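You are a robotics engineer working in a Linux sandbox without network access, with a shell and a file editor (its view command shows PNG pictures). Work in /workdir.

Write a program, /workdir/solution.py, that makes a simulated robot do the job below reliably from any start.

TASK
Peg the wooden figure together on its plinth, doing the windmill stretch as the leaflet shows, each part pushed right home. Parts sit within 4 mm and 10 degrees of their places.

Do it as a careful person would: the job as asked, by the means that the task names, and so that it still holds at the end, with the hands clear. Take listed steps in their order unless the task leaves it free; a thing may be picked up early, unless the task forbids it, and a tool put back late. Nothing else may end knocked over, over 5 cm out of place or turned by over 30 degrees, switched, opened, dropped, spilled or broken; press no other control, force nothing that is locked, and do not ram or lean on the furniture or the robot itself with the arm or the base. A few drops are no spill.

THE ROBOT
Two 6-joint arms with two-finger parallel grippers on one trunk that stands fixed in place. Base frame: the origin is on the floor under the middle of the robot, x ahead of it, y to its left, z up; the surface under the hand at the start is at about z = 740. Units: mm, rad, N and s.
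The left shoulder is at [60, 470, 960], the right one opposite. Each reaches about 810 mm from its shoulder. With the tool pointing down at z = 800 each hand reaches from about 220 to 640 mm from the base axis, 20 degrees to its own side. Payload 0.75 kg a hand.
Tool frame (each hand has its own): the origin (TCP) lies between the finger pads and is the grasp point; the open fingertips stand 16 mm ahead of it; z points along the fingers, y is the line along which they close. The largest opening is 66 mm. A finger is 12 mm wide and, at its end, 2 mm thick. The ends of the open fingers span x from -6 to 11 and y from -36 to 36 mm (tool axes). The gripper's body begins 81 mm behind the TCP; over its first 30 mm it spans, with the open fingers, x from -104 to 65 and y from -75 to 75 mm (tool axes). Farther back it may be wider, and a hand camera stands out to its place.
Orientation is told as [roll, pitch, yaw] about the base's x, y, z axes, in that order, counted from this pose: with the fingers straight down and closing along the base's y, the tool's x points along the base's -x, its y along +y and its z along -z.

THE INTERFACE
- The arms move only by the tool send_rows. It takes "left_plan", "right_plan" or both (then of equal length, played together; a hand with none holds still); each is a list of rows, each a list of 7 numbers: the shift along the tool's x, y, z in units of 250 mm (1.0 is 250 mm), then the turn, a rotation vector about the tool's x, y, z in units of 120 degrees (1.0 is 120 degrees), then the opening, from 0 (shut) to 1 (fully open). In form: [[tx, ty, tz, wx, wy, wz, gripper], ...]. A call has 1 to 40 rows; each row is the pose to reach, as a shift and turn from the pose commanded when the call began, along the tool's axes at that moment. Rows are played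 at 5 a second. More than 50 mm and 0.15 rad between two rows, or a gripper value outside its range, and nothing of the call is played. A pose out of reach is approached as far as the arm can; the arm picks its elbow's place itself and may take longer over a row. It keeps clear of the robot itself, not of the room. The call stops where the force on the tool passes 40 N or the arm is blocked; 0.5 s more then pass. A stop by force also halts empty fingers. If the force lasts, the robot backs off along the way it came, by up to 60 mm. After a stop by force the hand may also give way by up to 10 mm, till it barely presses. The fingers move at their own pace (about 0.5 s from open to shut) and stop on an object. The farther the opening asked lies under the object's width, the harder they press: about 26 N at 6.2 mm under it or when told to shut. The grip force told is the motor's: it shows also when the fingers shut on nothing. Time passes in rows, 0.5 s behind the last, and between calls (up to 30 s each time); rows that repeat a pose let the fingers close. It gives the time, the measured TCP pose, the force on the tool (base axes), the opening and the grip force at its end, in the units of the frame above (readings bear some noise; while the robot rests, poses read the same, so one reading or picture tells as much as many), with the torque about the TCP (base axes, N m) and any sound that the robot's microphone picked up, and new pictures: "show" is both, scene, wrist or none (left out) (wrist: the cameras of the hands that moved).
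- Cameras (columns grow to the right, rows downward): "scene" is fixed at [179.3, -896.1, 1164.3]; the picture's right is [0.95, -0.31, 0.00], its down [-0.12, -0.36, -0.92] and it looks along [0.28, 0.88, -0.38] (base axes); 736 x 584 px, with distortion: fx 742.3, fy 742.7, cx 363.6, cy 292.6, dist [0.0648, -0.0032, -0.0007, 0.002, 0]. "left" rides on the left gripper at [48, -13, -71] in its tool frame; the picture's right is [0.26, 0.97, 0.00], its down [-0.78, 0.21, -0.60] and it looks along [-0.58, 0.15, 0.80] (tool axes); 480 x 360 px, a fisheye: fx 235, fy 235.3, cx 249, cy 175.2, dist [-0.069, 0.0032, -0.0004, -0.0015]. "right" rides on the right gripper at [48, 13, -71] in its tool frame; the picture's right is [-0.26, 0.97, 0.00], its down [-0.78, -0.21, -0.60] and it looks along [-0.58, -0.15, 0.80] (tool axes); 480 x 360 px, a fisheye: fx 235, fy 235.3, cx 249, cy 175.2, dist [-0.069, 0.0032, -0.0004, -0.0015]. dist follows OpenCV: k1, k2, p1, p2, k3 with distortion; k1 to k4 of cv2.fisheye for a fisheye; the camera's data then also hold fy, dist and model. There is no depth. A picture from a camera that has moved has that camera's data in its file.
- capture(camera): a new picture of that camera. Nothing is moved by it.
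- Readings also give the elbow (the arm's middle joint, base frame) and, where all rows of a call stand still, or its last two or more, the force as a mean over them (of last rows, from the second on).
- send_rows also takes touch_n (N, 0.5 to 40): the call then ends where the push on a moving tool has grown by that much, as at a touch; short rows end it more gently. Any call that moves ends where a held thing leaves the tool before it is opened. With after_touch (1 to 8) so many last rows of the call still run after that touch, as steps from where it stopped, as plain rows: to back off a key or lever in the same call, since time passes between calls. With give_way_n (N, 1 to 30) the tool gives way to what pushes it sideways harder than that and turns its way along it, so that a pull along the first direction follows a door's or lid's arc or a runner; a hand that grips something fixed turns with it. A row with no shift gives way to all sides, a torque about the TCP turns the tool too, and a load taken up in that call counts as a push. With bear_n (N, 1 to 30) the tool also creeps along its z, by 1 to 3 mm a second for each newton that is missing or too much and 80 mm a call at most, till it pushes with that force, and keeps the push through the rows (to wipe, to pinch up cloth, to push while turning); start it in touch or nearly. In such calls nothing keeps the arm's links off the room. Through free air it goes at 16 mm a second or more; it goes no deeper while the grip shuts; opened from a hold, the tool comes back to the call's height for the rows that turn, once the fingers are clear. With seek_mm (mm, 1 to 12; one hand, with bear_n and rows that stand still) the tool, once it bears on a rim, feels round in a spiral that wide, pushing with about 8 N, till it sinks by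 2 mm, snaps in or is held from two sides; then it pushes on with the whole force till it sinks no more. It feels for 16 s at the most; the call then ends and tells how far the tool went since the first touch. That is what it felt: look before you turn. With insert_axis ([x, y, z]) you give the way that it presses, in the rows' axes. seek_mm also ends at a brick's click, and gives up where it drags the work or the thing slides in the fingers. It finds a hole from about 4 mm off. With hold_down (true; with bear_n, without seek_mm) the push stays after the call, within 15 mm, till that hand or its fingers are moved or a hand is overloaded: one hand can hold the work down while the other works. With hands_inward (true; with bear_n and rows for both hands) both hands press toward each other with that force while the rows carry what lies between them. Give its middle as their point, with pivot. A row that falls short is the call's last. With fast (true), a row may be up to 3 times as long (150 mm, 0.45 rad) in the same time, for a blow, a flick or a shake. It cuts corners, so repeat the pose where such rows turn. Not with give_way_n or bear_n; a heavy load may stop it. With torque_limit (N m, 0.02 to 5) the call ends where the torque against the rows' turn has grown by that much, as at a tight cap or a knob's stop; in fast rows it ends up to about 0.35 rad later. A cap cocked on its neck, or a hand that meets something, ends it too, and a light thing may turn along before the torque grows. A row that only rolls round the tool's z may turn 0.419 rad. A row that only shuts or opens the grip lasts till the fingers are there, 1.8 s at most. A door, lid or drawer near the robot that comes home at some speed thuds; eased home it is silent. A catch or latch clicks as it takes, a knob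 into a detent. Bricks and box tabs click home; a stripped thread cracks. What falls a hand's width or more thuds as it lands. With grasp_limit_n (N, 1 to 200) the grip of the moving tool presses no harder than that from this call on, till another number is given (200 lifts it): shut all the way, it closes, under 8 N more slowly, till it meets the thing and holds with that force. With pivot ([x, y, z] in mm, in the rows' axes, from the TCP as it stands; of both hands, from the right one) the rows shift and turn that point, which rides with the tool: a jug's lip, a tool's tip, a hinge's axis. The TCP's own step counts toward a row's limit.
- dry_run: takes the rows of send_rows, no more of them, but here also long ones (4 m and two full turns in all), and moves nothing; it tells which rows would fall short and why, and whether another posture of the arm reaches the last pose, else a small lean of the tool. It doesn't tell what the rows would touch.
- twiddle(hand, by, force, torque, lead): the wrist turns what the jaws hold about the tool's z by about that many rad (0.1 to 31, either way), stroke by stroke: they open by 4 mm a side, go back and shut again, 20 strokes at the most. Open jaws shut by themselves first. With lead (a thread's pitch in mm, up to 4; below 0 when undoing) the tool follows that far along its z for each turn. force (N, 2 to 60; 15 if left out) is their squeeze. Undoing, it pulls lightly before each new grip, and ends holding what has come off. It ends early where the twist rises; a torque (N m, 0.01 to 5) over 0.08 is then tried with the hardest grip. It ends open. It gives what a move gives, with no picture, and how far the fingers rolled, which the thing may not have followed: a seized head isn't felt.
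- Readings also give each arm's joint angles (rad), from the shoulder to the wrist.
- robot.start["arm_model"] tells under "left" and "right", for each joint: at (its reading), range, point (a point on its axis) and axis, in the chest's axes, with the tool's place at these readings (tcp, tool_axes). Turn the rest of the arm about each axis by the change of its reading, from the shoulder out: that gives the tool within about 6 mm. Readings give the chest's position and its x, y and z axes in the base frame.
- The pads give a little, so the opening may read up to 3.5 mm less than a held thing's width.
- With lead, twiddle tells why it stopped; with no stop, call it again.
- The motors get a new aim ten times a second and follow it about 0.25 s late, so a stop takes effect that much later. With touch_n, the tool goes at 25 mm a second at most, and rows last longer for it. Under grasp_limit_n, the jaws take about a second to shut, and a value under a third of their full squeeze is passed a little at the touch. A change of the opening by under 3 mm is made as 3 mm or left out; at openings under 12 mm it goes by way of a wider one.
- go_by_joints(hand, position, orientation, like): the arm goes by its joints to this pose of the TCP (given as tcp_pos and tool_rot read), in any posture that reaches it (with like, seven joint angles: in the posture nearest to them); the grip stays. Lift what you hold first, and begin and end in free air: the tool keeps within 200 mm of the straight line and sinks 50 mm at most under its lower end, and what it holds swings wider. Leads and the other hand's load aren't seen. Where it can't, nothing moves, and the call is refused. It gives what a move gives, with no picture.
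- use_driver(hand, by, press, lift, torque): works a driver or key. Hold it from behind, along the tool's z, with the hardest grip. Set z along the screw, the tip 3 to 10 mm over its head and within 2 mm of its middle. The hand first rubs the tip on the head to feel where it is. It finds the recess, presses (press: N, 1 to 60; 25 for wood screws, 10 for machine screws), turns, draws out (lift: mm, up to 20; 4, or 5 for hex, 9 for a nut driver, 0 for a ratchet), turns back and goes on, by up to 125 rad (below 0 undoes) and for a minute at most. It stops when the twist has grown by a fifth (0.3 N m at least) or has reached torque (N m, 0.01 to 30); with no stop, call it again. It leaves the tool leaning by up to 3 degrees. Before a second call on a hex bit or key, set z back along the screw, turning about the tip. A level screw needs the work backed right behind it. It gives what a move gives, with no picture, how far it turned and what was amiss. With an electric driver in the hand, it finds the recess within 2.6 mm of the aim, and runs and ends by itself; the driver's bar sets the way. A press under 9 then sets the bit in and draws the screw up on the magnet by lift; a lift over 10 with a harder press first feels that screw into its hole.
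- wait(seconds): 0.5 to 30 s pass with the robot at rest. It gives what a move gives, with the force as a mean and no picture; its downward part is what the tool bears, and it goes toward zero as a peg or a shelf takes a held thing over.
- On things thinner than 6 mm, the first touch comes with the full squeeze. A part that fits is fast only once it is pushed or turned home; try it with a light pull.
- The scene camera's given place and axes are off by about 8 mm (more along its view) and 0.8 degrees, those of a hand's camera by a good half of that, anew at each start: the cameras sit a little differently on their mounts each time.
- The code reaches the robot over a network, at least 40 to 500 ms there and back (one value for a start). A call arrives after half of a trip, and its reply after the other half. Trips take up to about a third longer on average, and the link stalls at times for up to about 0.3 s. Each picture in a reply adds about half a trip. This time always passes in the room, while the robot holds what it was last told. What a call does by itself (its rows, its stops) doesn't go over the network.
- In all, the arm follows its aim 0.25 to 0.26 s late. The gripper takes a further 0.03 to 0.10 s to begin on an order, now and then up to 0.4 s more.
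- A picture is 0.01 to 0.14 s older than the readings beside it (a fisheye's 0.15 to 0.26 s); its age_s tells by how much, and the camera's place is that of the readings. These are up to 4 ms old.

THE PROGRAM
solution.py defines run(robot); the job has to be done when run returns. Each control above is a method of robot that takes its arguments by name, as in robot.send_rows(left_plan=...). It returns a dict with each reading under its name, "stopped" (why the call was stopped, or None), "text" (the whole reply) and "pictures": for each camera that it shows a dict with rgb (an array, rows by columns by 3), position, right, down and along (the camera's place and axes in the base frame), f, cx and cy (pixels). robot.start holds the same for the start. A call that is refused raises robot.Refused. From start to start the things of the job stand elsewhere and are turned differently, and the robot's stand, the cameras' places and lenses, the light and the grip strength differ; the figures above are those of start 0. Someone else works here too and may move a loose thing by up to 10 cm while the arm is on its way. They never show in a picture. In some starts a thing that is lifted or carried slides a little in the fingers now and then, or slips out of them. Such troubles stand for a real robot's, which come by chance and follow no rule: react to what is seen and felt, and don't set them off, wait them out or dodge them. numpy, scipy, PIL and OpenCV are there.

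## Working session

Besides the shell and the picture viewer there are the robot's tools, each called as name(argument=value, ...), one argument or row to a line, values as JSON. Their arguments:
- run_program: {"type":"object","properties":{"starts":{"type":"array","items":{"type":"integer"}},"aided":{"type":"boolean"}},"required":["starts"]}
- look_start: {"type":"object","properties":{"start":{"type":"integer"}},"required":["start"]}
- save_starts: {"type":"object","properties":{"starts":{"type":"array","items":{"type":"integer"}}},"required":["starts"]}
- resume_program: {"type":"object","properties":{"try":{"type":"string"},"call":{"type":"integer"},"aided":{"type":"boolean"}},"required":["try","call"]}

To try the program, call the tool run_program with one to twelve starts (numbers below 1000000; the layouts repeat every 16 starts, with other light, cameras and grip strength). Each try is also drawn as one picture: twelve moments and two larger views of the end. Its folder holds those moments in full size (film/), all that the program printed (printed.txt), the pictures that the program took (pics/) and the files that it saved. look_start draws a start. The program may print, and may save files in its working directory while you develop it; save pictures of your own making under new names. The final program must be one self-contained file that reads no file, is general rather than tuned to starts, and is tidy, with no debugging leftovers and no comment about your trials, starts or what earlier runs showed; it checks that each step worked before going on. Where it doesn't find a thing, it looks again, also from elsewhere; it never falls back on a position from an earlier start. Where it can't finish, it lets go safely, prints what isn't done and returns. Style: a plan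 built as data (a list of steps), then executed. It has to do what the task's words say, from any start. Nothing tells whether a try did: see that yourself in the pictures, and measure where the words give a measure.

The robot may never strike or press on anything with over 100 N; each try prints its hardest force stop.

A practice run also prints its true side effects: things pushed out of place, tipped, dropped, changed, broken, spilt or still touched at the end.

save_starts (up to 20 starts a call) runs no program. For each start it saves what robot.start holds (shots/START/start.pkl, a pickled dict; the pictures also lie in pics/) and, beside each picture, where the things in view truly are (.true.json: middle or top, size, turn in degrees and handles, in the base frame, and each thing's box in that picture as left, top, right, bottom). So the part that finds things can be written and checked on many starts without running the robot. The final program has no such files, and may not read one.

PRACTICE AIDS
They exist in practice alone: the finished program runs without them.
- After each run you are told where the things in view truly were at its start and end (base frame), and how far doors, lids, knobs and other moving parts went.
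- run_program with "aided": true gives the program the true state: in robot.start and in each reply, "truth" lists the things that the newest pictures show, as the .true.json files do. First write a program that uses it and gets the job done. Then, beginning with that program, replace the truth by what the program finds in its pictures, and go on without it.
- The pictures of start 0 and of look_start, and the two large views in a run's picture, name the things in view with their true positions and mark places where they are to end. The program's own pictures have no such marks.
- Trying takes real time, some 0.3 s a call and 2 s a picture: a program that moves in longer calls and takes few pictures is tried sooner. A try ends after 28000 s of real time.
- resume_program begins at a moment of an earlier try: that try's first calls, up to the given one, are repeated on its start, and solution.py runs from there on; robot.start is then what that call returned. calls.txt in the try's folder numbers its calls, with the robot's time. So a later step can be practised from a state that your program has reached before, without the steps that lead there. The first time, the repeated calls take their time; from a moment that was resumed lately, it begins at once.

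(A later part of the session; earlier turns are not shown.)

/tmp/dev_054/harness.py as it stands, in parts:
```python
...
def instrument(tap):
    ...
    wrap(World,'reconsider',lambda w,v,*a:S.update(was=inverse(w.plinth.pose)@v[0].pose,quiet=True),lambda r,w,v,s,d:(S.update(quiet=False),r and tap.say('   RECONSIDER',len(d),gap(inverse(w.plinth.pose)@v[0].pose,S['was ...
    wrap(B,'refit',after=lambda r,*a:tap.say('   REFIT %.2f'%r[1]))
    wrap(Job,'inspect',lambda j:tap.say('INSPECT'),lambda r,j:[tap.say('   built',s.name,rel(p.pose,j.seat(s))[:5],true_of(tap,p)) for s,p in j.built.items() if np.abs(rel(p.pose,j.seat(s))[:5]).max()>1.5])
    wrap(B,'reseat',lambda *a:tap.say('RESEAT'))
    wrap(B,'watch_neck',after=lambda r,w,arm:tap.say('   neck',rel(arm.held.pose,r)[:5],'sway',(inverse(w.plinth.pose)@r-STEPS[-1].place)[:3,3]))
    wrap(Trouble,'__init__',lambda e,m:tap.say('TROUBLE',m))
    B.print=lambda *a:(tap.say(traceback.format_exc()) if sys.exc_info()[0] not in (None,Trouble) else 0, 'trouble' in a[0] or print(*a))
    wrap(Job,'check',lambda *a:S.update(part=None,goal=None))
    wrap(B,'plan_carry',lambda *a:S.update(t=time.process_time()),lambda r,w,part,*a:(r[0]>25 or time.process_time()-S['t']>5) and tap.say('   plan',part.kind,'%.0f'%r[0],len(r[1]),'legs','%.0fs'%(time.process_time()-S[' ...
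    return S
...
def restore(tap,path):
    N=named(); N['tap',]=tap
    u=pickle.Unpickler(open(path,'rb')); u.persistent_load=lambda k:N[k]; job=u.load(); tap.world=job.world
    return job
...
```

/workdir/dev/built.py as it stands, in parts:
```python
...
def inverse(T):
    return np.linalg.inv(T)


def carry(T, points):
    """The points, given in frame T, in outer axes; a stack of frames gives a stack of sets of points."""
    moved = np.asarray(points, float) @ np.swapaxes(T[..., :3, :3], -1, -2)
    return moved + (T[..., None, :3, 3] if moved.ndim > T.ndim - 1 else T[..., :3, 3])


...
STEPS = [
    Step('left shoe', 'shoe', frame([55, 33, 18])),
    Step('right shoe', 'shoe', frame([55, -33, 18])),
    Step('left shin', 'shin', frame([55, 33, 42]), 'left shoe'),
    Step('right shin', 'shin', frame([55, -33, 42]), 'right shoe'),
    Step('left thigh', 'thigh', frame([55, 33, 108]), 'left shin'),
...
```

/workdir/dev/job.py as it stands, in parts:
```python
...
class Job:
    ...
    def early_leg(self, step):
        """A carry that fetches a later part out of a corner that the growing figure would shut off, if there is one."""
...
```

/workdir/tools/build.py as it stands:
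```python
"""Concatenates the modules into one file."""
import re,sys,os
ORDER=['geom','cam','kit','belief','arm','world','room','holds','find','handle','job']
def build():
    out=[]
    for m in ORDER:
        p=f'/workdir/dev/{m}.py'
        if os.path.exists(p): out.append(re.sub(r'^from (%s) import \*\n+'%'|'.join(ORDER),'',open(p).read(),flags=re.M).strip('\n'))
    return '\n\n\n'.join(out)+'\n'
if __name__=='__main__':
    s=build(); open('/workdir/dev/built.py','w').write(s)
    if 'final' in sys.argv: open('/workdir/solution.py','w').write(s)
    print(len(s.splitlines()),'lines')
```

```bash
cd /workdir && awk -v a=555 -v b=625 '{n=substr($1,2)+0} n>=a&&n<=b' runs/054_start181/notes.txt | cut -c1-220 | grep -v "inch" | head -70; echo ------; awk -v a=550 -v b=580 '{n=substr($1,2)+0} n>=a&&n<=b' runs/054_start178/notes.txt | cut -c1-220| grep -v "inch" | head -40
```

```text
[555]    look 108/137 trunk mid[546.4 198.1 806.4] tilt0.3 true [549 200 807] yaw0 tilt0 foot749 
[558]    look 102/134 trunk mid[546.7 197.7 806.4] grip[ 1.7  0.8 -0.1 -0.   0.1  1.1] true [549 200 807] yaw0 tilt0 foot749 
[558]    holds 65.3 grip [32.1, 32.1]
[563]    look 78/135 trunk mid[544.7 198.5 829.8] grip[ 1.   0.7  1.2 -0.1 -1.   0.8] true [547 200 831] yaw0 tilt1 foot772 
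[563]  - bring
[564]    STOP stopped in row 5 (left hand): the held thing left the tool; the commanded pose is now the measured one
[564] TROUBLE the left arm stopped: stopped in row 5 (left hand): the held thing left the tool; the commanded pose is now the measured one
[568]    look    BAD trunk:8/91
[568] INSPECT
[570]    look    BAD hip bl:8/31 trunk:4/120
[572]    look    BAD trunk:3/158
[574]    look    BAD trunk:9/74
[574]    REFIT 0.49
[574]    REFIT 0.47
[574]    REFIT 0.68
[574]    REFIT 0.78
[574]    REFIT 0.69
[574]    REFIT 0.68
[574]    REFIT 0.33
[574]    REFIT 0.85
[574]    REFIT 0.08
[574]    judge trunk None
[574]    find trunk 1.29 3 views [572.3 260.7 781.8] tilt 92 true [574 263 783] yaw247 tilt92 foot723
[574]    plan trunk inf 0 legs 1s
[574] == take trunk left tilt 50  at (0, -1, 117) t=996 -> any
[576]    look 83/131 trunk mid[571.7 260.4 782.5] tilt93.1 true [574 263 783] yaw247 tilt92 foot723 
[578]    look 80/130 trunk mid[571.5 260.3 782.7] tilt93.3 true [574 263 783] yaw247 tilt92 foot723 
[580]    look 94/135 trunk mid[571.5 260.4 782.8] tilt93.4 true [574 263 783] yaw247 tilt92 foot723 
[582]    look 36/121 trunk mid[571.5 260.4 782.9] tilt93.4 true [574 262 783] yaw258 tilt90 foot726 
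[582]    REFIT 0.46
[582]    look 64/119 trunk mid[571.7 259.3 783. ] tilt91.2 true [574 262 783] yaw258 tilt90 foot726 
[584]    look 63/111 trunk mid[571.7 259.1 782.6] tilt91.2 true [574 262 783] yaw258 tilt90 foot726 
[586]    look 70/127 trunk mid[571.7 259.1 782.5] tilt91.1 true [574 262 783] yaw258 tilt90 foot726 
[588]    look 72/128 trunk mid[571.6 259.1 782.5] tilt91.1 true [574 262 783] yaw256 tilt90 foot726 
[591]    look 68/101 trunk mid[571.4 259.2 782.7] grip[-0.3  0.2  0.1  0.2 -0.   0.1] true [574 262 783] yaw254 tilt91 foot725 
[591]    holds 7.3 grip [32.0, 32.3]
[596]    look 15/96 trunk mid[571.2 258.  810.6] grip[-0.3  0.4  0.4 -0.6  0.  -0.3] true [584 268 787] yaw-8 tilt70 foot725 
[596]    REFIT 0.59
[596]    look 95/144 trunk mid[580.7 264.7 785.7] grip[-34.7   3.   28.1  -7.2 -22.7  -6.5] true [584 268 787] yaw-8 tilt70 foot725 
[598]    look 27/149 trunk mid[579.5 264.6 803.7] grip[-34.8   3.   28.   -7.7 -22.6  -7.3] true [586 276 793] yaw15 tilt62 foot720 
[598]    REFIT 0.60
[598]    look 75/120 trunk mid[583.1 272.8 792.1] grip[-50.9   2.9  35.  -12.4 -31.5 -15.8] true [586 276 793] yaw15 tilt62 foot720 
[600]    look 9/121 trunk mid[583.7 274.3 812.1] grip[-50.9   2.9  35.  -12.4 -31.4 -15.9] true [584 312 788] yaw61 tilt42 foot688 
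[600]    REFIT 0.11
[600] PUT AWAY
[600]  - bring
[604]    look 13/110 11/121 trunk mid[551.4 203.4 828.8] rel[-21.5   0.1  36.5   1.1  -1.    0.6] grip[-51.6   2.8  34.2 -12.7 -31.9 -15.6] true [573 217 831] yaw-61 tilt36 foot728 
[604]    REFIT 0.71
[604]    look 78/100 74/94 trunk mid[570.5 215.4 829.6] rel[-29.8 -18.2  37.1   5.5   9.1  40.4] grip[-33.   -0.5  27.4 -37.9 -19.  -46.5] true [573 217 831] yaw-61 tilt36 foot728 
[607]    look 4/99 6/119 trunk mid[543.4 186.9 815.7] rel[ 0.2 -6.2 33.6  1.1 -0.1  1.1] grip[-32.8  -0.4  27.4 -37.7 -19.1 -46.7] true [572 214 828] yaw-62 tilt45 foot722 
[607]    REFIT 0.24
[608]    STOP stopped in row 5 (left hand): the force on the tool passed its limit at 40 N (the readings are from after the stop); the commanded pose is now the measured one
[608] TROUBLE the left arm stopped: stopped in row 5 (left hand): the force on the tool passed its limit at 40 N (the readings are from after the stop); the commanded pose is now the measured one
[609] PUT AWAY
[609]  - bring
[612]    look 13/101 15/110 trunk mid[428.3 205.3 821.7] rel[-18.2  -1.3  26.9  -1.6  -1.1   0.8] grip[-33.3   0.3  25.4 -37.5 -21.4 -47.5] true [433 233 825] yaw-34 tilt42 foot718 
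[612]    REFIT 0.78
[612]    look 65/71 103/126 trunk mid[430.6 231.5 823.6] rel[-46.3 -10.3  29.8  13.    3.5  31.2] grip[ -8.6  -1.    8.8 -64.3  -6.1 -62.9] true [433 233 825] yaw-34 tilt42 foot718 
[615]    look 50/73 87/110 trunk mid[434.3 200.5 802.5] rel[-7.9  0.3 17.3  3.8 -1.7  3.1] grip[ -8.7  -1.    8.8 -64.4  -6.1 -63. ] true [437 203 804] yaw-58 tilt32 foot707 
[618]    look 50/74 76/105 trunk mid[432.5 201.7 802. ] rel[-7.2 -0.7 14.3  1.5  0.1  0.2] grip[ -8.7  -0.9   8.8 -64.5  -6.  -63.1] true [435 205 804] yaw-60 tilt30 foot711 BAD hip bl:9/33
[620]    look 49/75 76/104 trunk mid[432.4 201.8 802. ] rel[-7.3 -0.7 14.2  1.5  0.1  0.3] grip[ -8.7  -0.8   8.9 -64.6  -6.  -63.1] true [435 205 804] yaw-60 tilt30 foot711 BAD hip bl:10/34
[622]    LOWER (2, -1, -3) -> 4.6 [ 1.4 -0.5] F [-0.7  0.6  0.9] trunk mid[433.4 202.7 792.3] rel[-1.   0.9  4.4 -0.3 -0.1  0.2] grip[ -8.7  -0.8   8.9 -64.6  -6.  -63.1]
[622]  - let go
[624]    plinth [ 0.8 -0.   0.2 -0.  -0.  -0. ] true [461  25 763] yaw0 tilt0 foot749
[625]    look 83/107 trunk mid[434.3 201.  788.5] rel[ 1.2  0.4  1.6 -0.1 -0.5  0. ] true [437 204 789] yaw-60 tilt29 foot696 
------
[551]    look 71/82 head mid[ 553.3 -162.1  780.6] tilt0.1 true [ 549 -166  780] yaw219 tilt0 foot749 BAD plinth:13/82
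[553]    look 59/73 head mid[ 553.3 -162.1  780.6] tilt0.1 true [ 549 -166  780] yaw219 tilt0 foot749 BAD plinth:7/76
[555]    look 65/72 head mid[ 553.3 -162.   780.7] tilt0.1 true [ 549 -166  780] yaw219 tilt0 foot749 BAD plinth:8/75
[558]    look 48/55 head mid[ 553.4 -162.4  782.5] grip[-1.4  0.  -1.  -0.6  0.1 -0.1] true [ 549 -167  782] yaw219 tilt0 foot751 BAD plinth:11/80
[558]    holds 41.1 grip [33.4, 33.2]
[563]    look 52/57 head mid[ 552.7 -162.3  810.9] grip[-1.5  0.1 -0.9 -0.7 -0.1  0.1] true [ 549 -166  810] yaw219 tilt1 foot779 
[563]  - bring
[563] TROUBLE there is no clear way for the right arm
[564] PUT AWAY
[564]  - bring
[568]    look 44/57 3/4 head mid[ 450.9 -449.1  815.9] rel[  0.1   3.4  35.3  -0.   -0.8 120.4] grip[-1.5 -0.1 -0.9 -1.  -0.2 -0. ] true [ 445 -452  815] yaw-6 tilt1 foot783 
[571]    look 47/56 2/3 head mid[ 452.4 -453.2  796.5] rel[-2.   0.  15.9  0.4 -1.7 -0.6] grip[-1.6  0.3 -0.8 -1.2 -0.3  0.1] true [ 446 -456  795] yaw-7 tilt2 foot763 
[574]    look 46/56 2/3 head mid[ 450.6 -450.1  788.3] rel[ 1.8 -0.6  7.7  0.1 -0.6 -0.4] grip[-1.8  0.2 -0.7 -1.1 -0.5  0.1] true [ 445 -453  787] yaw-7 tilt1 foot756 
[578]    LOWER (2, -1, -3) -> 0.3 [ 0.3 -0.7] F [-0.7  0.1 11.7] head mid[ 450.7 -453.   780.9] rel[-0.8  0.   0.3  0.1  0.8  0.7] grip[-1.8  0.2 -0.7 -1.1 -0.5  0.1]
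[578]  - let go
[580]    plinth [ 0.9 -0.1  0.4  0.  -0.   0. ] true [ 410 -175  763] yaw0 tilt0 foot749
```

```bash
cd /workdir && cat > tools/early.py <<'EOF'
"""early.py RUN...: the early legs that the first checkpoint would give."""
import sys,glob; sys.path[:0]=['/workdir/dev']
from harness import *
class T: pass
for run in sys.argv[1:]:
    ck=sorted(glob.glob(f'{run}/ck_*.pkl'))[0]
    job=restore(T(),ck); w=job.world; out=[]; job.foreseen=set()
    while (leg:=job.early_leg(STEPS[0])): out.append('%s %s %s;'%(leg.part.kind,leg.arm.hand,carry(inverse(w.board.pose),leg.rest[:3,3])))
    print(run.split('start')[-1],int(run.split('start')[-1])%16,*out,flush=True)
EOF
(python3 tools/early.py runs/054_* > /tmp/f54.txt &  python3 tools/early.py runs/053_* > /tmp/f53.txt; wait); cat /tmp/f54.txt /tmp/f53.txt
```

```text
176 0 head right [ 175. -100.   -0.];
178 2
180 4
181 5
183 7
184 8
186 10
187 11
190 14
191 15 head right [-65. 120.   0.];
1056 0 head right [ 175. -100.    0.];
1068 12
1073 1
163 3 hip block right [  15. -200.    0.];
2017 1
2019 3 hip block right [  15. -200.    0.];
2024 8
2028 12
2041 9
```

```bash
cd /workdir && cp dev/stub.txt solution.py && python3 tools/build.py && cat solution.py
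```

```text
2591 lines
import sys; sys.path.insert(0,'/workdir/dev')
from harness import run_logged as run
```

run_program(
  starts=[191,207,223,193,195,201,204,198],
  aided=true,
)

```text
start 191: the program ran to its end; ended at 73 s after 23 calls; force stops 0; side effects: none; picture: runs/055_start191/film.png
truly, at the start (base frame, mm): toy shoe middle [360.0, 94.0, 766.0], turned 5.0 degrees; toy shoe middle [423.0, -417.0, 766.0], turned -2.0 degrees; figure shin middle [435.0, 32.0, 787.0], turned -92.0 degrees; figure shin middle [331.0, -168.0, 787.0], turned -113.0 degrees; figure thigh middle [651.0, 137.0, 789.0], turned -89.0 degrees; figure thigh middle [405.0, -240.0, 789.0], turned -163.0 degrees; hip block middle [536.0, -274.0, 771.0], turned 87.0 degrees; pegged arm middle [600.0, 140.0, 821.0], turned -90.0 degrees; figure trunk middle [548.0, 50.0, 807.0], turned -90.0 degrees; wristband arm middle [610.0, -380.0, 813.0], turned -90.0 degrees; figure head middle [623.0, -127.0, 780.0], turned -10.0 degrees; weighted plinth middle [460.0, -125.0, 763.0], turned -90.0 degrees; figure kit board middle [485.0, -125.0, 778.0], turned -90.0 degrees; kneading disc middle [370.0, -525.0, 751.0], turned -90.0 degrees
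truly, at the end (base frame, mm): toy shoe middle [360.0, 94.0, 766.0], turned 5.0 degrees; toy shoe middle [423.0, -417.0, 766.0], turned -2.0 degrees; figure shin middle [435.0, 32.0, 787.0], turned -92.0 degrees; figure shin middle [331.0, -168.0, 787.0], turned -113.0 degrees; figure thigh middle [651.0, 137.0, 789.0], turned -89.0 degrees; figure thigh middle [405.0, -240.0, 789.0], turned -163.0 degrees; hip block middle [536.0, -274.0, 771.0], turned 87.0 degrees; pegged arm middle [600.0, 140.0, 821.0], turned -90.0 degrees; figure trunk middle [548.0, 50.0, 807.0], turned -90.0 degrees; wristband arm middle [610.0, -380.0, 813.0], turned -90.0 degrees; figure head middle [623.0, -127.0, 780.0], turned -10.0 degrees; weighted plinth middle [460.0, -125.0, 763.0], turned -90.0 degrees; figure kit board middle [485.0, -125.0, 778.0], turned -90.0 degrees; kneading disc middle [488.0, -525.0, 751.0], turned -90.0 degrees; idler gear middle [595.0, -510.0, 750.0], turned -90.0 degrees; kneading disc middle [370.0, -525.0, 751.0], turned -90.0 degrees
FAILED

start 207: the program ran to its end; ended at 135 s after 65 calls; force stops 0; side effects: none; picture: runs/055_start207/film.png
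truly, at the start (base frame, mm): toy shoe middle [360.0, 94.0, 766.0], turned 5.0 degrees; toy shoe middle [423.0, -417.0, 766.0], turned -2.0 degrees; figure shin middle [435.0, 32.0, 787.0], turned -92.0 degrees; figure shin middle [331.0, -168.0, 787.0], turned -113.0 degrees; figure thigh middle [651.0, 137.0, 789.0], turned -89.0 degrees; figure thigh middle [405.0, -240.0, 789.0], turned -162.0 degrees; hip block middle [536.0, -274.0, 771.0], turned 87.0 degrees; pegged arm middle [600.0, 140.0, 821.0], turned -90.0 degrees; figure trunk middle [548.0, 50.0, 807.0], turned -90.0 degrees; wristband arm middle [610.0, -380.0, 813.0], turned -90.0 degrees; figure head middle [623.0, -127.0, 780.0], turned -9.0 degrees; weighted plinth middle [460.0, -125.0, 763.0], turned -90.0 degrees; figure kit board middle [485.0, -125.0, 778.0], turned -90.0 degrees
truly, at the end (base frame, mm): toy shoe middle [360.0, 94.0, 766.0], turned 5.0 degrees; toy shoe middle [423.0, -417.0, 766.0], turned -2.0 degrees; figure shin middle [435.0, 32.0, 787.0], turned -92.0 degrees; figure shin middle [331.0, -168.0, 787.0], turned -113.0 degrees; figure thigh middle [651.0, 137.0, 789.0], turned -89.0 degrees; figure thigh middle [405.0, -240.0, 789.0], turned -162.0 degrees; hip block middle [536.0, -274.0, 771.0], turned 87.0 degrees; pegged arm middle [600.0, 140.0, 821.0], turned -90.0 degrees; figure trunk middle [548.0, 50.0, 807.0], turned -90.0 degrees; wristband arm middle [610.0, -380.0, 813.0], turned -90.0 degrees; figure head middle [395.0, -6.0, 780.0], turned -41.0 degrees; weighted plinth middle [460.0, -125.0, 763.0], turned -90.0 degrees; figure kit board middle [485.0, -125.0, 778.0], turned -90.0 degrees
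FAILED

start 223: the program ran to its end; ended at 174 s after 72 calls; force stops 0; side effects: none; picture: runs/055_start223/film.png
truly, at the start (base frame, mm): toy shoe middle [360.0, 94.0, 766.0], turned 5.0 degrees; toy shoe middle [423.0, -417.0, 766.0], turned -2.0 degrees; figure shin middle [435.0, 32.0, 787.0], turned -92.0 degrees; figure shin middle [331.0, -168.0, 787.0], turned -113.0 degrees; figure thigh middle [651.0, 137.0, 789.0], turned -89.0 degrees; figure thigh middle [405.0, -240.0, 789.0], turned -163.0 degrees; hip block middle [536.0, -274.0, 771.0], turned 87.0 degrees; pegged arm middle [600.0, 140.0, 821.0], turned -90.0 degrees; figure trunk middle [548.0, 50.0, 807.0], turned -90.0 degrees; wristband arm middle [610.0, -380.0, 813.0], turned -90.0 degrees; figure head middle [623.0, -127.0, 780.0], turned -10.0 degrees; massage knob middle [341.0, -740.0, 753.0], turned 90.0 degrees; massage knob middle [341.0, -680.0, 753.0], turned 90.0 degrees; massage knob middle [341.0, -800.0, 753.0], turned 90.0 degrees; massage knob middle [341.0, -620.0, 753.0], turned 90.0 degrees; machine housing middle [461.0, -710.0, 765.0], turned -90.0 degrees
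truly, at the end (base frame, mm): toy shoe middle [360.0, 94.0, 766.0], turned 5.0 degrees; figure shin middle [435.0, 32.0, 787.0], turned -92.0 degrees; figure shin middle [331.0, -168.0, 787.0], turned -113.0 degrees; figure thigh middle [651.0, 137.0, 789.0], turned -89.0 degrees; figure thigh middle [405.0, -240.0, 789.0], turned -163.0 degrees; hip block middle [536.0, -274.0, 771.0], turned 87.0 degrees; pegged arm middle [600.0, 140.0, 821.0], turned -90.0 degrees; figure trunk middle [548.0, 50.0, 807.0], turned -90.0 degrees; wristband arm middle [610.0, -380.0, 813.0], turned -90.0 degrees; figure head middle [355.0, 35.0, 780.0], turned -7.0 degrees; weighted plinth middle [460.0, -125.0, 763.0], turned -90.0 degrees; figure kit board middle [485.0, -125.0, 778.0], turned -90.0 degrees
FAILED

start 193: the program ran to its end; ended at 55 s after 22 calls; force stops 0; side effects: none; picture: runs/055_start193/film.png
truly, at the start (base frame, mm): toy shoe middle [440.0, 51.0, 766.0], turned -77.0 degrees; toy shoe middle [373.0, -437.0, 764.0], turned 177.0 degrees; figure shin middle [458.0, 124.0, 787.0], turned 134.0 degrees; figure shin middle [588.0, -378.0, 787.0], turned 146.0 degrees; figure thigh middle [369.0, 9.0, 789.0], turned -180.0 degrees; figure thigh middle [692.0, -135.0, 789.0], turned 75.0 degrees; hip block middle [617.0, -291.0, 771.0], turned -36.0 degrees; pegged arm middle [650.0, 140.0, 821.0], turned -90.0 degrees; figure trunk middle [598.0, 50.0, 807.0], turned -90.0 degrees; wristband arm middle [660.0, -380.0, 813.0], turned -90.0 degrees; figure head middle [380.0, -282.0, 780.0], turned -76.0 degrees; massage knob middle [391.0, -740.0, 753.0], turned 90.0 degrees; massage knob middle [391.0, -800.0, 753.0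], turned 90.0 degrees; massage knob middle [391.0, -680.0, 753.0], turned 90.0 degrees; massage knob middle [391.0, -620.0, 753.0], turned 90.0 degrees; machine housing middle [511.0, -710.0, 765.0], turned -90.0 degrees
truly, at the end (base frame, mm): toy shoe middle [440.0, 51.0, 766.0], turned -77.0 degrees; toy shoe middle [373.0, -437.0, 764.0], turned 177.0 degrees; figure shin middle [458.0, 124.0, 787.0], turned 134.0 degrees; figure shin middle [588.0, -378.0, 787.0], turned 146.0 degrees; figure thigh middle [369.0, 9.0, 789.0], turned -180.0 degrees; figure thigh middle [692.0, -135.0, 789.0], turned 75.0 degrees; hip block middle [617.0, -291.0, 771.0], turned -36.0 degrees; pegged arm middle [650.0, 140.0, 821.0], turned -90.0 degrees; figure trunk middle [598.0, 50.0, 807.0], turned -90.0 degrees; wristband arm middle [660.0, -380.0, 813.0], turned -90.0 degrees; figure head middle [380.0, -282.0, 780.0], turned -76.0 degrees; kneading disc middle [420.0, -525.0, 751.0], turned -90.0 degrees; massage knob middle [391.0, -620.0, 753.0], turned 90.0 degrees; kneading disc middle [538.0, -525.0, 751.0], turned -90.0 degrees; massage knob middle [391.0, -680.0, 753.0], turned 90.0 degrees; massage knob middle [391.0, -740.0, 753.0], turned 90.0 degrees
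FAILED

start 195: the program ran to its end; ended at 191 s after 81 calls; force stops 0; side effects: none; picture: runs/055_start195/film.png
truly, at the start (base frame, mm): toy shoe middle [428.0, 56.0, 766.0], turned -14.0 degrees; toy shoe middle [351.0, -138.0, 762.0], turned -1.0 degrees; figure shin middle [391.0, 148.0, 787.0], turned -72.0 degrees; figure shin middle [604.0, -304.0, 787.0], turned -64.0 degrees; figure thigh middle [481.0, 140.0, 789.0], turned -171.0 degrees; figure thigh middle [686.0, -273.0, 789.0], turned 35.0 degrees; hip block middle [668.0, -153.0, 771.0], turned 90.0 degrees; pegged arm middle [650.0, 140.0, 821.0], turned -90.0 degrees; figure trunk middle [598.0, 50.0, 807.0], turned -90.0 degrees; wristband arm middle [660.0, -380.0, 813.0], turned -90.0 degrees; figure head middle [458.0, -281.0, 780.0], turned -66.0 degrees; massage knob middle [391.0, -740.0, 753.0], turned 90.0 degrees; massage knob middle [391.0, -680.0, 753.0], turned 90.0 degrees; massage knob middle [391.0, -800.0, 753.0], turned 90.0 degrees; massage knob middle [391.0, -620.0, 753.0], turned 90.0 degrees; machine housing middle [511.0, -710.0, 765.0], turned -90.0 degrees
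truly, at the end (base frame, mm): toy shoe middle [428.0, 56.0, 766.0], turned -14.0 degrees; toy shoe middle [351.0, -138.0, 762.0], turned -1.0 degrees; figure shin middle [391.0, 148.0, 787.0], turned -72.0 degrees; figure shin middle [604.0, -304.0, 787.0], turned -64.0 degrees; figure thigh middle [481.0, 140.0, 789.0], turned -171.0 degrees; figure thigh middle [686.0, -273.0, 789.0], turned 35.0 degrees; hip block middle [526.0, -327.0, 771.0], turned 50.0 degrees; pegged arm middle [650.0, 140.0, 821.0], turned -90.0 degrees; figure trunk middle [598.0, 50.0, 807.0], turned -90.0 degrees; wristband arm middle [660.0, -380.0, 813.0], turned -90.0 degrees; figure head middle [458.0, -281.0, 780.0], turned -66.0 degrees; weighted plinth middle [510.0, -125.0, 763.0], turned -90.0 degrees; figure kit board middle [535.0, -125.0, 778.0], turned -90.0 degrees; kneading disc middle [538.0, -525.0, 751.0], turned -90.0 degrees; kneading disc middle [420.0, -525.0, 751.0], turned -90.0 degrees; idler gear middle [645.0, -510.0, 750.0], turned -90.0 degrees
FAILED

start 201: the program ran to its end; ended at 53 s after 20 calls; force stops 0; side effects: none; picture: runs/055_start201/film.png
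truly, at the start (base frame, mm): toy shoe middle [323.0, -106.0, 766.0], turned -172.0 degrees; toy shoe middle [523.0, -206.0, 766.0], turned 146.0 degrees; figure shin middle [329.0, 115.0, 787.0], turned -3.0 degrees; figure shin middle [594.0, 5.0, 787.0], turned -5.0 degrees; figure thigh middle [486.0, 217.0, 789.0], turned 13.0 degrees; figure thigh middle [627.0, -105.0, 789.0], turned 55.0 degrees; hip block middle [600.0, -220.0, 771.0], turned -90.0 degrees; pegged arm middle [600.0, 190.0, 821.0], turned -90.0 degrees; figure trunk middle [438.0, 69.0, 789.0], turned 86.0 degrees; wristband arm middle [610.0, -330.0, 813.0], turned -90.0 degrees; figure head middle [561.0, -357.0, 780.0], turned 86.0 degrees; weighted plinth middle [460.0, -75.0, 763.0], turned -90.0 degrees; figure kit board middle [485.0, -75.0, 778.0], turned -90.0 degrees
truly, at the end (base frame, mm): toy shoe middle [323.0, -106.0, 766.0], turned -172.0 degrees; toy shoe middle [523.0, -206.0, 766.0], turned 146.0 degrees; figure shin middle [329.0, 115.0, 787.0], turned -3.0 degrees; figure shin middle [594.0, 5.0, 787.0], turned -5.0 degrees; figure thigh middle [486.0, 217.0, 789.0], turned 13.0 degrees; figure thigh middle [627.0, -105.0, 789.0], turned 55.0 degrees; hip block middle [600.0, -220.0, 771.0], turned -90.0 degrees; pegged arm middle [600.0, 190.0, 821.0], turned -90.0 degrees; figure trunk middle [438.0, 69.0, 789.0], turned 86.0 degrees; wristband arm middle [610.0, -330.0, 813.0], turned -90.0 degrees; figure head middle [561.0, -357.0, 780.0], turned 86.0 degrees; kneading disc middle [370.0, -475.0, 751.0], turned -90.0 degrees; massage knob middle [341.0, -570.0, 753.0], turned 90.0 degrees; massage knob middle [341.0, -630.0, 753.0], turned 90.0 degrees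; kneading disc middle [488.0, -475.0, 751.0], turned -90.0 degrees; massage knob middle [341.0, -690.0, 753.0], turned 90.0 degrees
FAILED

start 204: the program ran to its end; ended at 63 s after 22 calls; force stops 0; side effects: none; picture: runs/055_start204/film.png
truly, at the start (base frame, mm): toy shoe middle [591.0, -65.0, 766.0], turned -169.0 degrees; toy shoe middle [545.0, -356.0, 766.0], turned 174.0 degrees; figure shin middle [533.0, 223.0, 787.0], turned -160.0 degrees; figure shin middle [438.0, -209.0, 787.0], turned 13.0 degrees; figure thigh middle [646.0, 133.0, 789.0], turned 77.0 degrees; figure thigh middle [320.0, -151.0, 789.0], turned -16.0 degrees; hip block middle [600.0, -220.0, 771.0], turned -90.0 degrees; pegged arm middle [600.0, 190.0, 821.0], turned -90.0 degrees; figure trunk middle [488.0, 67.0, 789.0], turned 86.0 degrees; wristband arm middle [610.0, -330.0, 813.0], turned -90.0 degrees; figure head middle [319.0, -65.0, 780.0], turned -14.0 degrees; weighted plinth middle [460.0, -75.0, 763.0], turned -90.0 degrees; figure kit board middle [485.0, -75.0, 778.0], turned -90.0 degrees; kneading disc middle [370.0, -475.0, 751.0], turned -90.0 degrees
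truly, at the end (base frame, mm): toy shoe middle [591.0, -65.0, 766.0], turned -169.0 degrees; toy shoe middle [545.0, -356.0, 766.0], turned 174.0 degrees; figure shin middle [533.0, 223.0, 787.0], turned -160.0 degrees; figure shin middle [438.0, -209.0, 787.0], turned 13.0 degrees; figure thigh middle [646.0, 133.0, 789.0], turned 77.0 degrees; figure thigh middle [320.0, -151.0, 789.0], turned -16.0 degrees; hip block middle [600.0, -220.0, 771.0], turned -90.0 degrees; pegged arm middle [600.0, 190.0, 821.0], turned -90.0 degrees; figure trunk middle [488.0, 67.0, 789.0], turned 86.0 degrees; wristband arm middle [610.0, -330.0, 813.0], turned -90.0 degrees; figure head middle [319.0, -65.0, 780.0], turned -14.0 degrees; weighted plinth middle [460.0, -75.0, 763.0], turned -90.0 degrees; figure kit board middle [485.0, -75.0, 778.0], turned -90.0 degrees; kneading disc middle [370.0, -475.0, 751.0], turned -90.0 degrees
FAILED

start 198: the program ran to its end; ended at 71 s after 26 calls; force stops 0; side effects: none; picture: runs/055_start198/film.png
truly, at the start (base frame, mm): toy shoe middle [369.0, 241.0, 763.0], turned 167.0 degrees; toy shoe middle [442.0, -266.0, 766.0], turned 167.0 degrees; figure shin middle [459.0, 142.0, 787.0], turned 25.0 degrees; figure shin middle [372.0, -69.0, 787.0], turned -132.0 degrees; figure thigh middle [583.0, 221.0, 789.0], turned 97.0 degrees; figure thigh middle [368.0, -296.0, 789.0], turned 124.0 degrees; hip block middle [679.0, -210.0, 771.0], turned -94.0 degrees; pegged arm middle [650.0, 190.0, 821.0], turned -90.0 degrees; figure trunk middle [598.0, 100.0, 807.0], turned -90.0 degrees; wristband arm middle [660.0, -330.0, 813.0], turned -90.0 degrees; figure head middle [370.0, -215.0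, 780.0], turned -137.0 degrees; weighted plinth middle [510.0, -75.0, 763.0], turned -90.0 degrees; figure kit board middle [535.0, -75.0, 778.0], turned -90.0 degrees
truly, at the end (base frame, mm): toy shoe middle [369.0, 241.0, 763.0], turned 167.0 degrees; toy shoe middle [442.0, -266.0, 766.0], turned 167.0 degrees; figure shin middle [459.0, 142.0, 787.0], turned 25.0 degrees; figure shin middle [372.0, -69.0, 787.0], turned -132.0 degrees; figure thigh middle [583.0, 221.0, 789.0], turned 97.0 degrees; figure thigh middle [368.0, -296.0, 789.0], turned 124.0 degrees; hip block middle [679.0, -210.0, 771.0], turned -94.0 degrees; pegged arm middle [650.0, 190.0, 821.0], turned -90.0 degrees; figure trunk middle [598.0, 100.0, 807.0], turned -90.0 degrees; wristband arm middle [660.0, -330.0, 813.0], turned -90.0 degrees; figure head middle [370.0, -215.0, 780.0], turned -137.0 degrees; massage knob middle [391.0, -570.0, 753.0], turned 90.0 degrees; kneading disc middle [420.0, -475.0, 751.0], turned -90.0 degrees; massage knob middle [391.0, -630.0, 753.0], turned 90.0 degrees; massage knob middle [391.0, -690.0, 753.0], turned 90.0 degrees; kneading disc middle [538.0, -475.0, 751.0], turned -90.0 degrees
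FAILED
```

```bash
cd /workdir && tail -15 runs/055_start191/notes.txt
```

```text
    ~~~~~~~~~~~~^^^^^^^^^^^^^^^^^^
  File "/workdir/dev/built.py", line 2530, in advance
    leg = self.early_leg(step) or self.next_move(step)
                                  ~~~~~~~~~~~~~~^^^^^^
  File "/workdir/dev/built.py", line 2423, in next_move
    move = self.first_leg(parts, seat)
  File "/workdir/dev/built.py", line 2414, in first_leg
    plans = [plan_carry(self.world, part, seat, standing(self.world, part), daring=daring) for part in parts]
             ~~~~~~~~~~^^^^^^^^^^^^^^^^^^^^^^^^^^^^^^^^^^^^^^^^^^^^^^^^^^^^^^^^^^^^^^^^^^^
  File "/workdir/dev/harness.py", line 52, in new
    if before: before(*a,**k)
               ~~~~~~^^^^^^^^
TypeError: instrument.<locals>.<lambda>() got an unexpected keyword argument 'daring'

[23] PEAK MB 263 CPU 34
```

```bash
cd /workdir && sed -i "s/wrap(B,'plan_carry',lambda \*a:S.update(t=time.process_time()),lambda r,w,part,\*a:/wrap(B,'plan_carry',lambda *a,**k:S.update(t=time.process_time()),lambda r,w,part,*a,**k:/" dev/harness.py && grep -n "plan_carry" dev/harness.py && rm -rf runs/055_* && df -h /workdir | tail -1
```

```text
109:    wrap(B,'plan_carry',lambda *a,**k:S.update(t=time.process_time()),lambda r,w,part,*a,**k:(r[0]>25 or time.process_time()-S['t']>5) and tap.say('   plan',part.kind,'%.0f'%r[0],len(r[1]),'legs','%.0fs'%(time.process_time()-S['t'])))
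/dev/vda        252G   24G   58G  30% /
```

run_program(
  starts=[191,207,223,193,195,201,204,198],
  aided=true,
)

```text
start 191: the program ran to its end; ended at 1345 s after 798 calls; force stops 0; side effects: none; picture: runs/056_start191/film.png
truly, at the start (base frame, mm): toy shoe middle [360.0, 94.0, 766.0], turned 5.0 degrees; toy shoe middle [423.0, -417.0, 766.0], turned -2.0 degrees; figure shin middle [435.0, 32.0, 787.0], turned -92.0 degrees; figure shin middle [331.0, -168.0, 787.0], turned -113.0 degrees; figure thigh middle [651.0, 137.0, 789.0], turned -89.0 degrees; figure thigh middle [405.0, -240.0, 789.0], turned -163.0 degrees; hip block middle [536.0, -274.0, 771.0], turned 87.0 degrees; pegged arm middle [600.0, 140.0, 821.0], turned -90.0 degrees; figure trunk middle [548.0, 50.0, 807.0], turned -90.0 degrees; wristband arm middle [610.0, -380.0, 813.0], turned -90.0 degrees; figure head middle [623.0, -127.0, 780.0], turned -10.0 degrees; weighted plinth middle [460.0, -125.0, 763.0], turned -90.0 degrees; figure kit board middle [485.0, -125.0, 778.0], turned -90.0 degrees; kneading disc middle [370.0, -525.0, 751.0], turned -90.0 degrees
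truly, at the end (base frame, mm): toy shoe middle [501.0, -158.0, 784.0], turned -89.0 degrees; toy shoe middle [502.0, -92.0, 784.0], turned -90.0 degrees; figure shin middle [515.0, -158.0, 829.0], turned -131.0 degrees; figure shin middle [516.0, -92.0, 829.0], turned -54.0 degrees; figure thigh middle [516.0, -158.0, 897.0], turned 178.0 degrees; figure thigh middle [516.0, -92.0, 897.0], turned -70.0 degrees; hip block middle [516.0, -125.0, 949.0], turned 90.0 degrees; pegged arm middle [415.0, -125.0, 839.0], turned -63.0 degrees; figure trunk middle [454.0, -125.0, 959.0], turned -90.0 degrees; wristband arm middle [416.0, -125.0, 1071.0], turned -26.0 degrees; figure head middle [358.0, -125.0, 961.0], turned -96.0 degrees; kneading disc middle [370.0, -525.0, 751.0], turned -90.0 degrees; massage knob middle [341.0, -620.0, 753.0], turned 90.0 degrees; massage knob middle [341.0, -680.0, 753.0], turned 90.0 degrees; kneading disc middle [488.0, -525.0, 751.0], turned -90.0 degrees
the figure is built

start 207: the program ran to its end; ended at 1082 s after 797 calls; force stops 0; side effects: none; picture: runs/056_start207/film.png
truly, at the start (base frame, mm): toy shoe middle [360.0, 94.0, 766.0], turned 5.0 degrees; toy shoe middle [423.0, -417.0, 766.0], turned -2.0 degrees; figure shin middle [435.0, 32.0, 787.0], turned -92.0 degrees; figure shin middle [331.0, -168.0, 787.0], turned -113.0 degrees; figure thigh middle [651.0, 137.0, 789.0], turned -89.0 degrees; figure thigh middle [405.0, -240.0, 789.0], turned -162.0 degrees; hip block middle [536.0, -274.0, 771.0], turned 87.0 degrees; pegged arm middle [600.0, 140.0, 821.0], turned -90.0 degrees; figure trunk middle [548.0, 50.0, 807.0], turned -90.0 degrees; wristband arm middle [610.0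, -380.0, 813.0], turned -90.0 degrees; figure head middle [623.0, -127.0, 780.0], turned -9.0 degrees; weighted plinth middle [460.0, -125.0, 763.0], turned -90.0 degrees; figure kit board middle [485.0, -125.0, 778.0], turned -90.0 degrees
truly, at the end (base frame, mm): toy shoe middle [500.0, -159.0, 784.0], turned -88.0 degrees; toy shoe middle [501.0, -93.0, 784.0], turned -91.0 degrees; figure shin middle [514.0, -159.0, 829.0], turned -128.0 degrees; figure shin middle [515.0, -93.0, 829.0], turned -54.0 degrees; figure thigh middle [515.0, -159.0, 897.0], turned -177.0 degrees; figure thigh middle [515.0, -93.0, 897.0], turned -68.0 degrees; hip block middle [515.0, -126.0, 949.0], turned 90.0 degrees; pegged arm middle [415.0, -126.0, 839.0], turned -62.0 degrees; figure trunk middle [453.0, -126.0, 959.0], turned -90.0 degrees; wristband arm middle [415.0, -126.0, 1071.0], turned -34.0 degrees; figure head middle [357.0, -126.0, 962.0], turned -103.0 degrees; kneading disc middle [370.0, -525.0, 751.0], turned -90.0 degrees; massage knob middle [341.0, -620.0, 753.0], turned 90.0 degrees; massage knob middle [341.0, -680.0, 753.0], turned 90.0 degrees; kneading disc middle [488.0, -525.0, 751.0], turned -90.0 degrees
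the figure is built

start 223: the program ran to its end; ended at 2284 s after 1207 calls; force stops 16, the hardest at 45 N; side effects: none; picture: runs/056_start223/film.png
truly, at the start (base frame, mm): toy shoe middle [360.0, 94.0, 766.0], turned 5.0 degrees; toy shoe middle [423.0, -417.0, 766.0], turned -2.0 degrees; figure shin middle [435.0, 32.0, 787.0], turned -92.0 degrees; figure shin middle [331.0, -168.0, 787.0], turned -113.0 degrees; figure thigh middle [651.0, 137.0, 789.0], turned -89.0 degrees; figure thigh middle [405.0, -240.0, 789.0], turned -163.0 degrees; hip block middle [536.0, -274.0, 771.0], turned 87.0 degrees; pegged arm middle [600.0, 140.0, 821.0], turned -90.0 degrees; figure trunk middle [548.0, 50.0, 807.0], turned -90.0 degrees; wristband arm middle [610.0, -380.0, 813.0], turned -90.0 degrees; figure head middle [623.0, -127.0, 780.0], turned -10.0 degrees; massage knob middle [341.0, -740.0, 753.0], turned 90.0 degrees; massage knob middle [341.0, -680.0, 753.0], turned 90.0 degrees; massage knob middle [341.0, -800.0, 753.0], turned 90.0 degrees; massage knob middle [341.0, -620.0, 753.0], turned 90.0 degrees; machine housing middle [461.0, -710.0, 765.0], turned -90.0 degrees
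truly, at the end (base frame, mm): toy shoe middle [502.0, -161.0, 784.0], turned -88.0 degrees; toy shoe middle [502.0, -94.0, 784.0], turned -90.0 degrees; figure shin middle [516.0, -160.0, 829.0], turned -125.0 degrees; figure shin middle [516.0, -94.0, 829.0], turned -63.0 degrees; figure thigh middle [516.0, -160.0, 897.0], turned 142.0 degrees; figure thigh middle [516.0, -94.0, 897.0], turned -62.0 degrees; hip block middle [516.0, -126.0, 949.0], turned 91.0 degrees; pegged arm middle [416.0, -127.0, 839.0], turned -155.0 degrees; figure trunk middle [410.0, 60.0, 789.0], turned 160.0 degrees; wristband arm middle [611.0, -381.0, 813.0], turned -90.0 degrees; figure head middle [321.0, -64.0, 768.0], turned -121.0 degrees; weighted plinth middle [461.0, -127.0, 763.0], turned -90.0 degrees; figure kit board middle [486.0, -126.0, 778.0], turned -90.0 degrees; kneading disc middle [370.0, -525.0, 751.0], turned -90.0 degrees; massage knob middle [341.0, -620.0, 753.0], turned 90.0 degrees; massage knob middle [341.0, -680.0, 753.0], turned 90.0 degrees
not done: trunk, wristband arm, head

start 193: the program ran to its end; ended at 1088 s after 753 calls; force stops 0; side effects: none; picture: runs/056_start193/film.png
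truly, at the start (base frame, mm): toy shoe middle [440.0, 51.0, 766.0], turned -77.0 degrees; toy shoe middle [373.0, -437.0, 764.0], turned 177.0 degrees; figure shin middle [458.0, 124.0, 787.0], turned 134.0 degrees; figure shin middle [588.0, -378.0, 787.0], turned 146.0 degrees; figure thigh middle [369.0, 9.0, 789.0], turned -180.0 degrees; figure thigh middle [692.0, -135.0, 789.0], turned 75.0 degrees; hip block middle [617.0, -291.0, 771.0], turned -36.0 degrees; pegged arm middle [650.0, 140.0, 821.0], turned -90.0 degrees; figure trunk middle [598.0, 50.0, 807.0], turned -90.0 degrees; wristband arm middle [660.0, -380.0, 813.0], turned -90.0 degrees; figure head middle [380.0, -282.0, 780.0], turned -76.0 degrees; massage knob middle [391.0, -740.0, 753.0], turned 90.0 degrees; massage knob middle [391.0, -800.0, 753.0], turned 90.0 degrees; massage knob middle [391.0, -680.0, 753.0], turned 90.0 degrees; massage knob middle [391.0, -620.0, 753.0], turned 90.0 degrees; machine housing middle [511.0, -710.0, 765.0], turned -90.0 degrees
truly, at the end (base frame, mm): toy shoe middle [551.0, -159.0, 784.0], turned -90.0 degrees; toy shoe middle [551.0, -92.0, 784.0], turned -89.0 degrees; figure shin middle [566.0, -159.0, 829.0], turned 149.0 degrees; figure shin middle [565.0, -92.0, 829.0], turned -158.0 degrees; figure thigh middle [565.0, -92.0, 897.0], turned -176.0 degrees; figure thigh middle [565.0, -158.0, 897.0], turned 99.0 degrees; hip block middle [565.0, -125.0, 949.0], turned 90.0 degrees; pegged arm middle [465.0, -125.0, 839.0], turned -109.0 degrees; figure trunk middle [504.0, -125.0, 960.0], turned -90.0 degrees; wristband arm middle [465.0, -125.0, 1071.0], turned -46.0 degrees; figure head middle [407.0, -125.0, 962.0], turned -107.0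 degrees; kneading disc middle [420.0, -525.0, 751.0], turned -90.0 degrees; massage knob middle [391.0, -620.0, 753.0], turned 90.0 degrees; massage knob middle [391.0, -680.0, 753.0], turned 90.0 degrees; kneading disc middle [538.0, -525.0, 751.0], turned -90.0 degrees; massage knob middle [391.0, -740.0, 753.0], turned 90.0 degrees
the figure is built

start 195: the program ran to its end; ended at 1175 s after 692 calls; force stops 0; side effects: none; picture: runs/056_start195/film.png
truly, at the start (base frame, mm): toy shoe middle [428.0, 56.0, 766.0], turned -14.0 degrees; toy shoe middle [351.0, -138.0, 762.0], turned -1.0 degrees; figure shin middle [391.0, 148.0, 787.0], turned -72.0 degrees; figure shin middle [604.0, -304.0, 787.0], turned -64.0 degrees; figure thigh middle [481.0, 140.0, 789.0], turned -171.0 degrees; figure thigh middle [686.0, -273.0, 789.0], turned 35.0 degrees; hip block middle [668.0, -153.0, 771.0], turned 90.0 degrees; pegged arm middle [650.0, 140.0, 821.0], turned -90.0 degrees; figure trunk middle [598.0, 50.0, 807.0], turned -90.0 degrees; wristband arm middle [660.0, -380.0, 813.0], turned -90.0 degrees; figure head middle [458.0, -281.0, 780.0], turned -66.0 degrees; massage knob middle [391.0, -740.0, 753.0], turned 90.0 degrees; massage knob middle [391.0, -680.0, 753.0], turned 90.0 degrees; massage knob middle [391.0, -800.0, 753.0], turned 90.0 degrees; massage knob middle [391.0, -620.0, 753.0], turned 90.0 degrees; machine housing middle [511.0, -710.0, 765.0], turned -90.0 degrees
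truly, at the end (base frame, mm): toy shoe middle [552.0, -92.0, 784.0], turned -90.0 degrees; toy shoe middle [551.0, -158.0, 784.0], turned -89.0 degrees; figure shin middle [566.0, -158.0, 829.0], turned -55.0 degrees; figure shin middle [566.0, -92.0, 829.0], turned 36.0 degrees; figure thigh middle [565.0, -158.0, 897.0], turned 139.0 degrees; figure thigh middle [566.0, -92.0, 897.0], turned 96.0 degrees; hip block middle [565.0, -124.0, 949.0], turned 90.0 degrees; pegged arm middle [465.0, -125.0, 839.0], turned -125.0 degrees; figure trunk middle [504.0, -125.0, 960.0], turned -90.0 degrees; wristband arm middle [466.0, -125.0, 1071.0], turned 1.0 degrees; figure head middle [408.0, -125.0, 961.0], turned -83.0 degrees; kneading disc middle [420.0, -525.0, 751.0], turned -90.0 degrees; massage knob middle [391.0, -620.0, 753.0], turned 90.0 degrees; massage knob middle [391.0, -680.0, 753.0], turned 90.0 degrees; kneading disc middle [538.0, -525.0, 751.0], turned -90.0 degrees; massage knob middle [391.0, -740.0, 753.0], turned 90.0 degrees
the figure is built

start 201: the program ran to its end; ended at 988 s after 724 calls; force stops 0; side effects: none; picture: runs/056_start201/film.png
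truly, at the start (base frame, mm): toy shoe middle [323.0, -106.0, 766.0], turned -172.0 degrees; toy shoe middle [523.0, -206.0, 766.0], turned 146.0 degrees; figure shin middle [329.0, 115.0, 787.0], turned -3.0 degrees; figure shin middle [594.0, 5.0, 787.0], turned -5.0 degrees; figure thigh middle [486.0, 217.0, 789.0], turned 13.0 degrees; figure thigh middle [627.0, -105.0, 789.0], turned 55.0 degrees; hip block middle [600.0, -220.0, 771.0], turned -90.0 degrees; pegged arm middle [600.0, 190.0, 821.0], turned -90.0 degrees; figure trunk middle [438.0, 69.0, 789.0], turned 86.0 degrees; wristband arm middle [610.0, -330.0, 813.0], turned -90.0 degrees; figure head middle [561.0, -357.0, 780.0], turned 86.0 degrees; weighted plinth middle [460.0, -75.0, 763.0], turned -90.0 degrees; figure kit board middle [485.0, -75.0, 778.0], turned -90.0 degrees
truly, at the end (base frame, mm): toy shoe middle [501.0, -42.0, 784.0], turned -90.0 degrees; toy shoe middle [501.0, -108.0, 784.0], turned -90.0 degrees; figure shin middle [516.0, -42.0, 829.0], turned -28.0 degrees; figure shin middle [516.0, -107.0, 829.0], turned -79.0 degrees; figure thigh middle [515.0, -41.0, 897.0], turned 63.0 degrees; figure thigh middle [516.0, -107.0, 897.0], turned 59.0 degrees; hip block middle [516.0, -74.0, 949.0], turned 90.0 degrees; pegged arm middle [415.0, -75.0, 839.0], turned -58.0 degrees; figure trunk middle [454.0, -75.0, 959.0], turned -90.0 degrees; wristband arm middle [416.0, -75.0, 1071.0], turned 5.0 degrees; figure head middle [358.0, -75.0, 962.0], turned -79.0 degrees; kneading disc middle [370.0, -475.0, 751.0], turned -90.0 degrees; massage knob middle [341.0, -570.0, 753.0], turned 90.0 degrees; massage knob middle [341.0, -630.0, 753.0], turned 90.0 degrees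; kneading disc middle [488.0, -475.0, 751.0], turned -90.0 degrees; massage knob middle [341.0, -690.0, 753.0], turned 90.0 degrees
the figure is built

start 204: the program ran to its end; ended at 1157 s after 830 calls; force stops 0; side effects: none; picture: runs/056_start204/film.png
truly, at the start (base frame, mm): toy shoe middle [591.0, -65.0, 766.0], turned -169.0 degrees; toy shoe middle [545.0, -356.0, 766.0], turned 174.0 degrees; figure shin middle [533.0, 223.0, 787.0], turned -160.0 degrees; figure shin middle [438.0, -209.0, 787.0], turned 13.0 degrees; figure thigh middle [646.0, 133.0, 789.0], turned 77.0 degrees; figure thigh middle [320.0, -151.0, 789.0], turned -16.0 degrees; hip block middle [600.0, -220.0, 771.0], turned -90.0 degrees; pegged arm middle [600.0, 190.0, 821.0], turned -90.0 degrees; figure trunk middle [488.0, 67.0, 789.0], turned 86.0 degrees; wristband arm middle [610.0, -330.0, 813.0], turned -90.0 degrees; figure head middle [319.0, -65.0, 780.0], turned -14.0 degrees; weighted plinth middle [460.0, -75.0, 763.0], turned -90.0 degrees; figure kit board middle [485.0, -75.0, 778.0], turned -90.0 degrees; kneading disc middle [370.0, -475.0, 751.0], turned -90.0 degrees
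truly, at the end (base frame, mm): toy shoe middle [502.0, -108.0, 784.0], turned -89.0 degrees; toy shoe middle [502.0, -42.0, 784.0], turned -89.0 degrees; figure shin middle [516.0, -108.0, 829.0], turned 155.0 degrees; figure shin middle [516.0, -42.0, 829.0], turned 87.0 degrees; figure thigh middle [516.0, -108.0, 897.0], turned 84.0 degrees; figure thigh middle [516.0, -41.0, 897.0], turned -165.0 degrees; hip block middle [516.0, -74.0, 949.0], turned 90.0 degrees; pegged arm middle [416.0, -75.0, 839.0], turned -103.0 degrees; figure trunk middle [454.0, -75.0, 960.0], turned -90.0 degrees; wristband arm middle [416.0, -75.0, 1071.0], turned -27.0 degrees; figure head middle [358.0, -75.0, 962.0], turned -87.0 degrees; massage knob middle [341.0, -570.0, 753.0], turned 90.0 degrees; kneading disc middle [370.0, -475.0, 751.0], turned -90.0 degrees; massage knob middle [341.0, -630.0, 753.0], turned 90.0 degrees; kneading disc middle [488.0, -475.0, 751.0], turned -90.0 degrees; massage knob middle [341.0, -690.0, 753.0], turned 90.0 degrees
the figure is built

start 198: the program ran to its end; ended at 1086 s after 688 calls; force stops 0; side effects: none; picture: runs/056_start198/film.png
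truly, at the start (base frame, mm): toy shoe middle [369.0, 241.0, 763.0], turned 167.0 degrees; toy shoe middle [442.0, -266.0, 766.0], turned 167.0 degrees; figure shin middle [459.0, 142.0, 787.0], turned 25.0 degrees; figure shin middle [372.0, -69.0, 787.0], turned -132.0 degrees; figure thigh middle [583.0, 221.0, 789.0], turned 97.0 degrees; figure thigh middle [368.0, -296.0, 789.0], turned 124.0 degrees; hip block middle [679.0, -210.0, 771.0], turned -94.0 degrees; pegged arm middle [650.0, 190.0, 821.0], turned -90.0 degrees; figure trunk middle [598.0, 100.0, 807.0], turned -90.0 degrees; wristband arm middle [660.0, -330.0, 813.0], turned -90.0 degrees; figure head middle [370.0, -215.0, 780.0], turned -137.0 degrees; weighted plinth middle [510.0, -75.0, 763.0], turned -90.0 degrees; figure kit board middle [535.0, -75.0, 778.0], turned -90.0 degrees
truly, at the end (base frame, mm): toy shoe middle [551.0, -108.0, 784.0], turned -88.0 degrees; toy shoe middle [551.0, -42.0, 784.0], turned -89.0 degrees; figure shin middle [566.0, -108.0, 829.0], turned 30.0 degrees; figure shin middle [565.0, -41.0, 829.0], turned 167.0 degrees; figure thigh middle [566.0, -107.0, 897.0], turned 56.0 degrees; figure thigh middle [566.0, -41.0, 897.0], turned 12.0 degrees; hip block middle [566.0, -74.0, 949.0], turned 90.0 degrees; pegged arm middle [465.0, -75.0, 839.0], turned -109.0 degrees; figure trunk middle [504.0, -74.0, 959.0], turned -89.0 degrees; wristband arm middle [466.0, -75.0, 1071.0], turned 0.0 degrees; figure head middle [408.0, -75.0, 961.0], turned -99.0 degrees; massage knob middle [391.0, -570.0, 753.0], turned 90.0 degrees; kneading disc middle [420.0, -475.0, 751.0], turned -90.0 degrees; massage knob middle [391.0, -630.0, 753.0], turned 90.0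 degrees; massage knob middle [391.0, -690.0, 753.0], turned 90.0 degrees; kneading disc middle [538.0, -475.0, 751.0], turned -90.0 degrees
the figure is built
```

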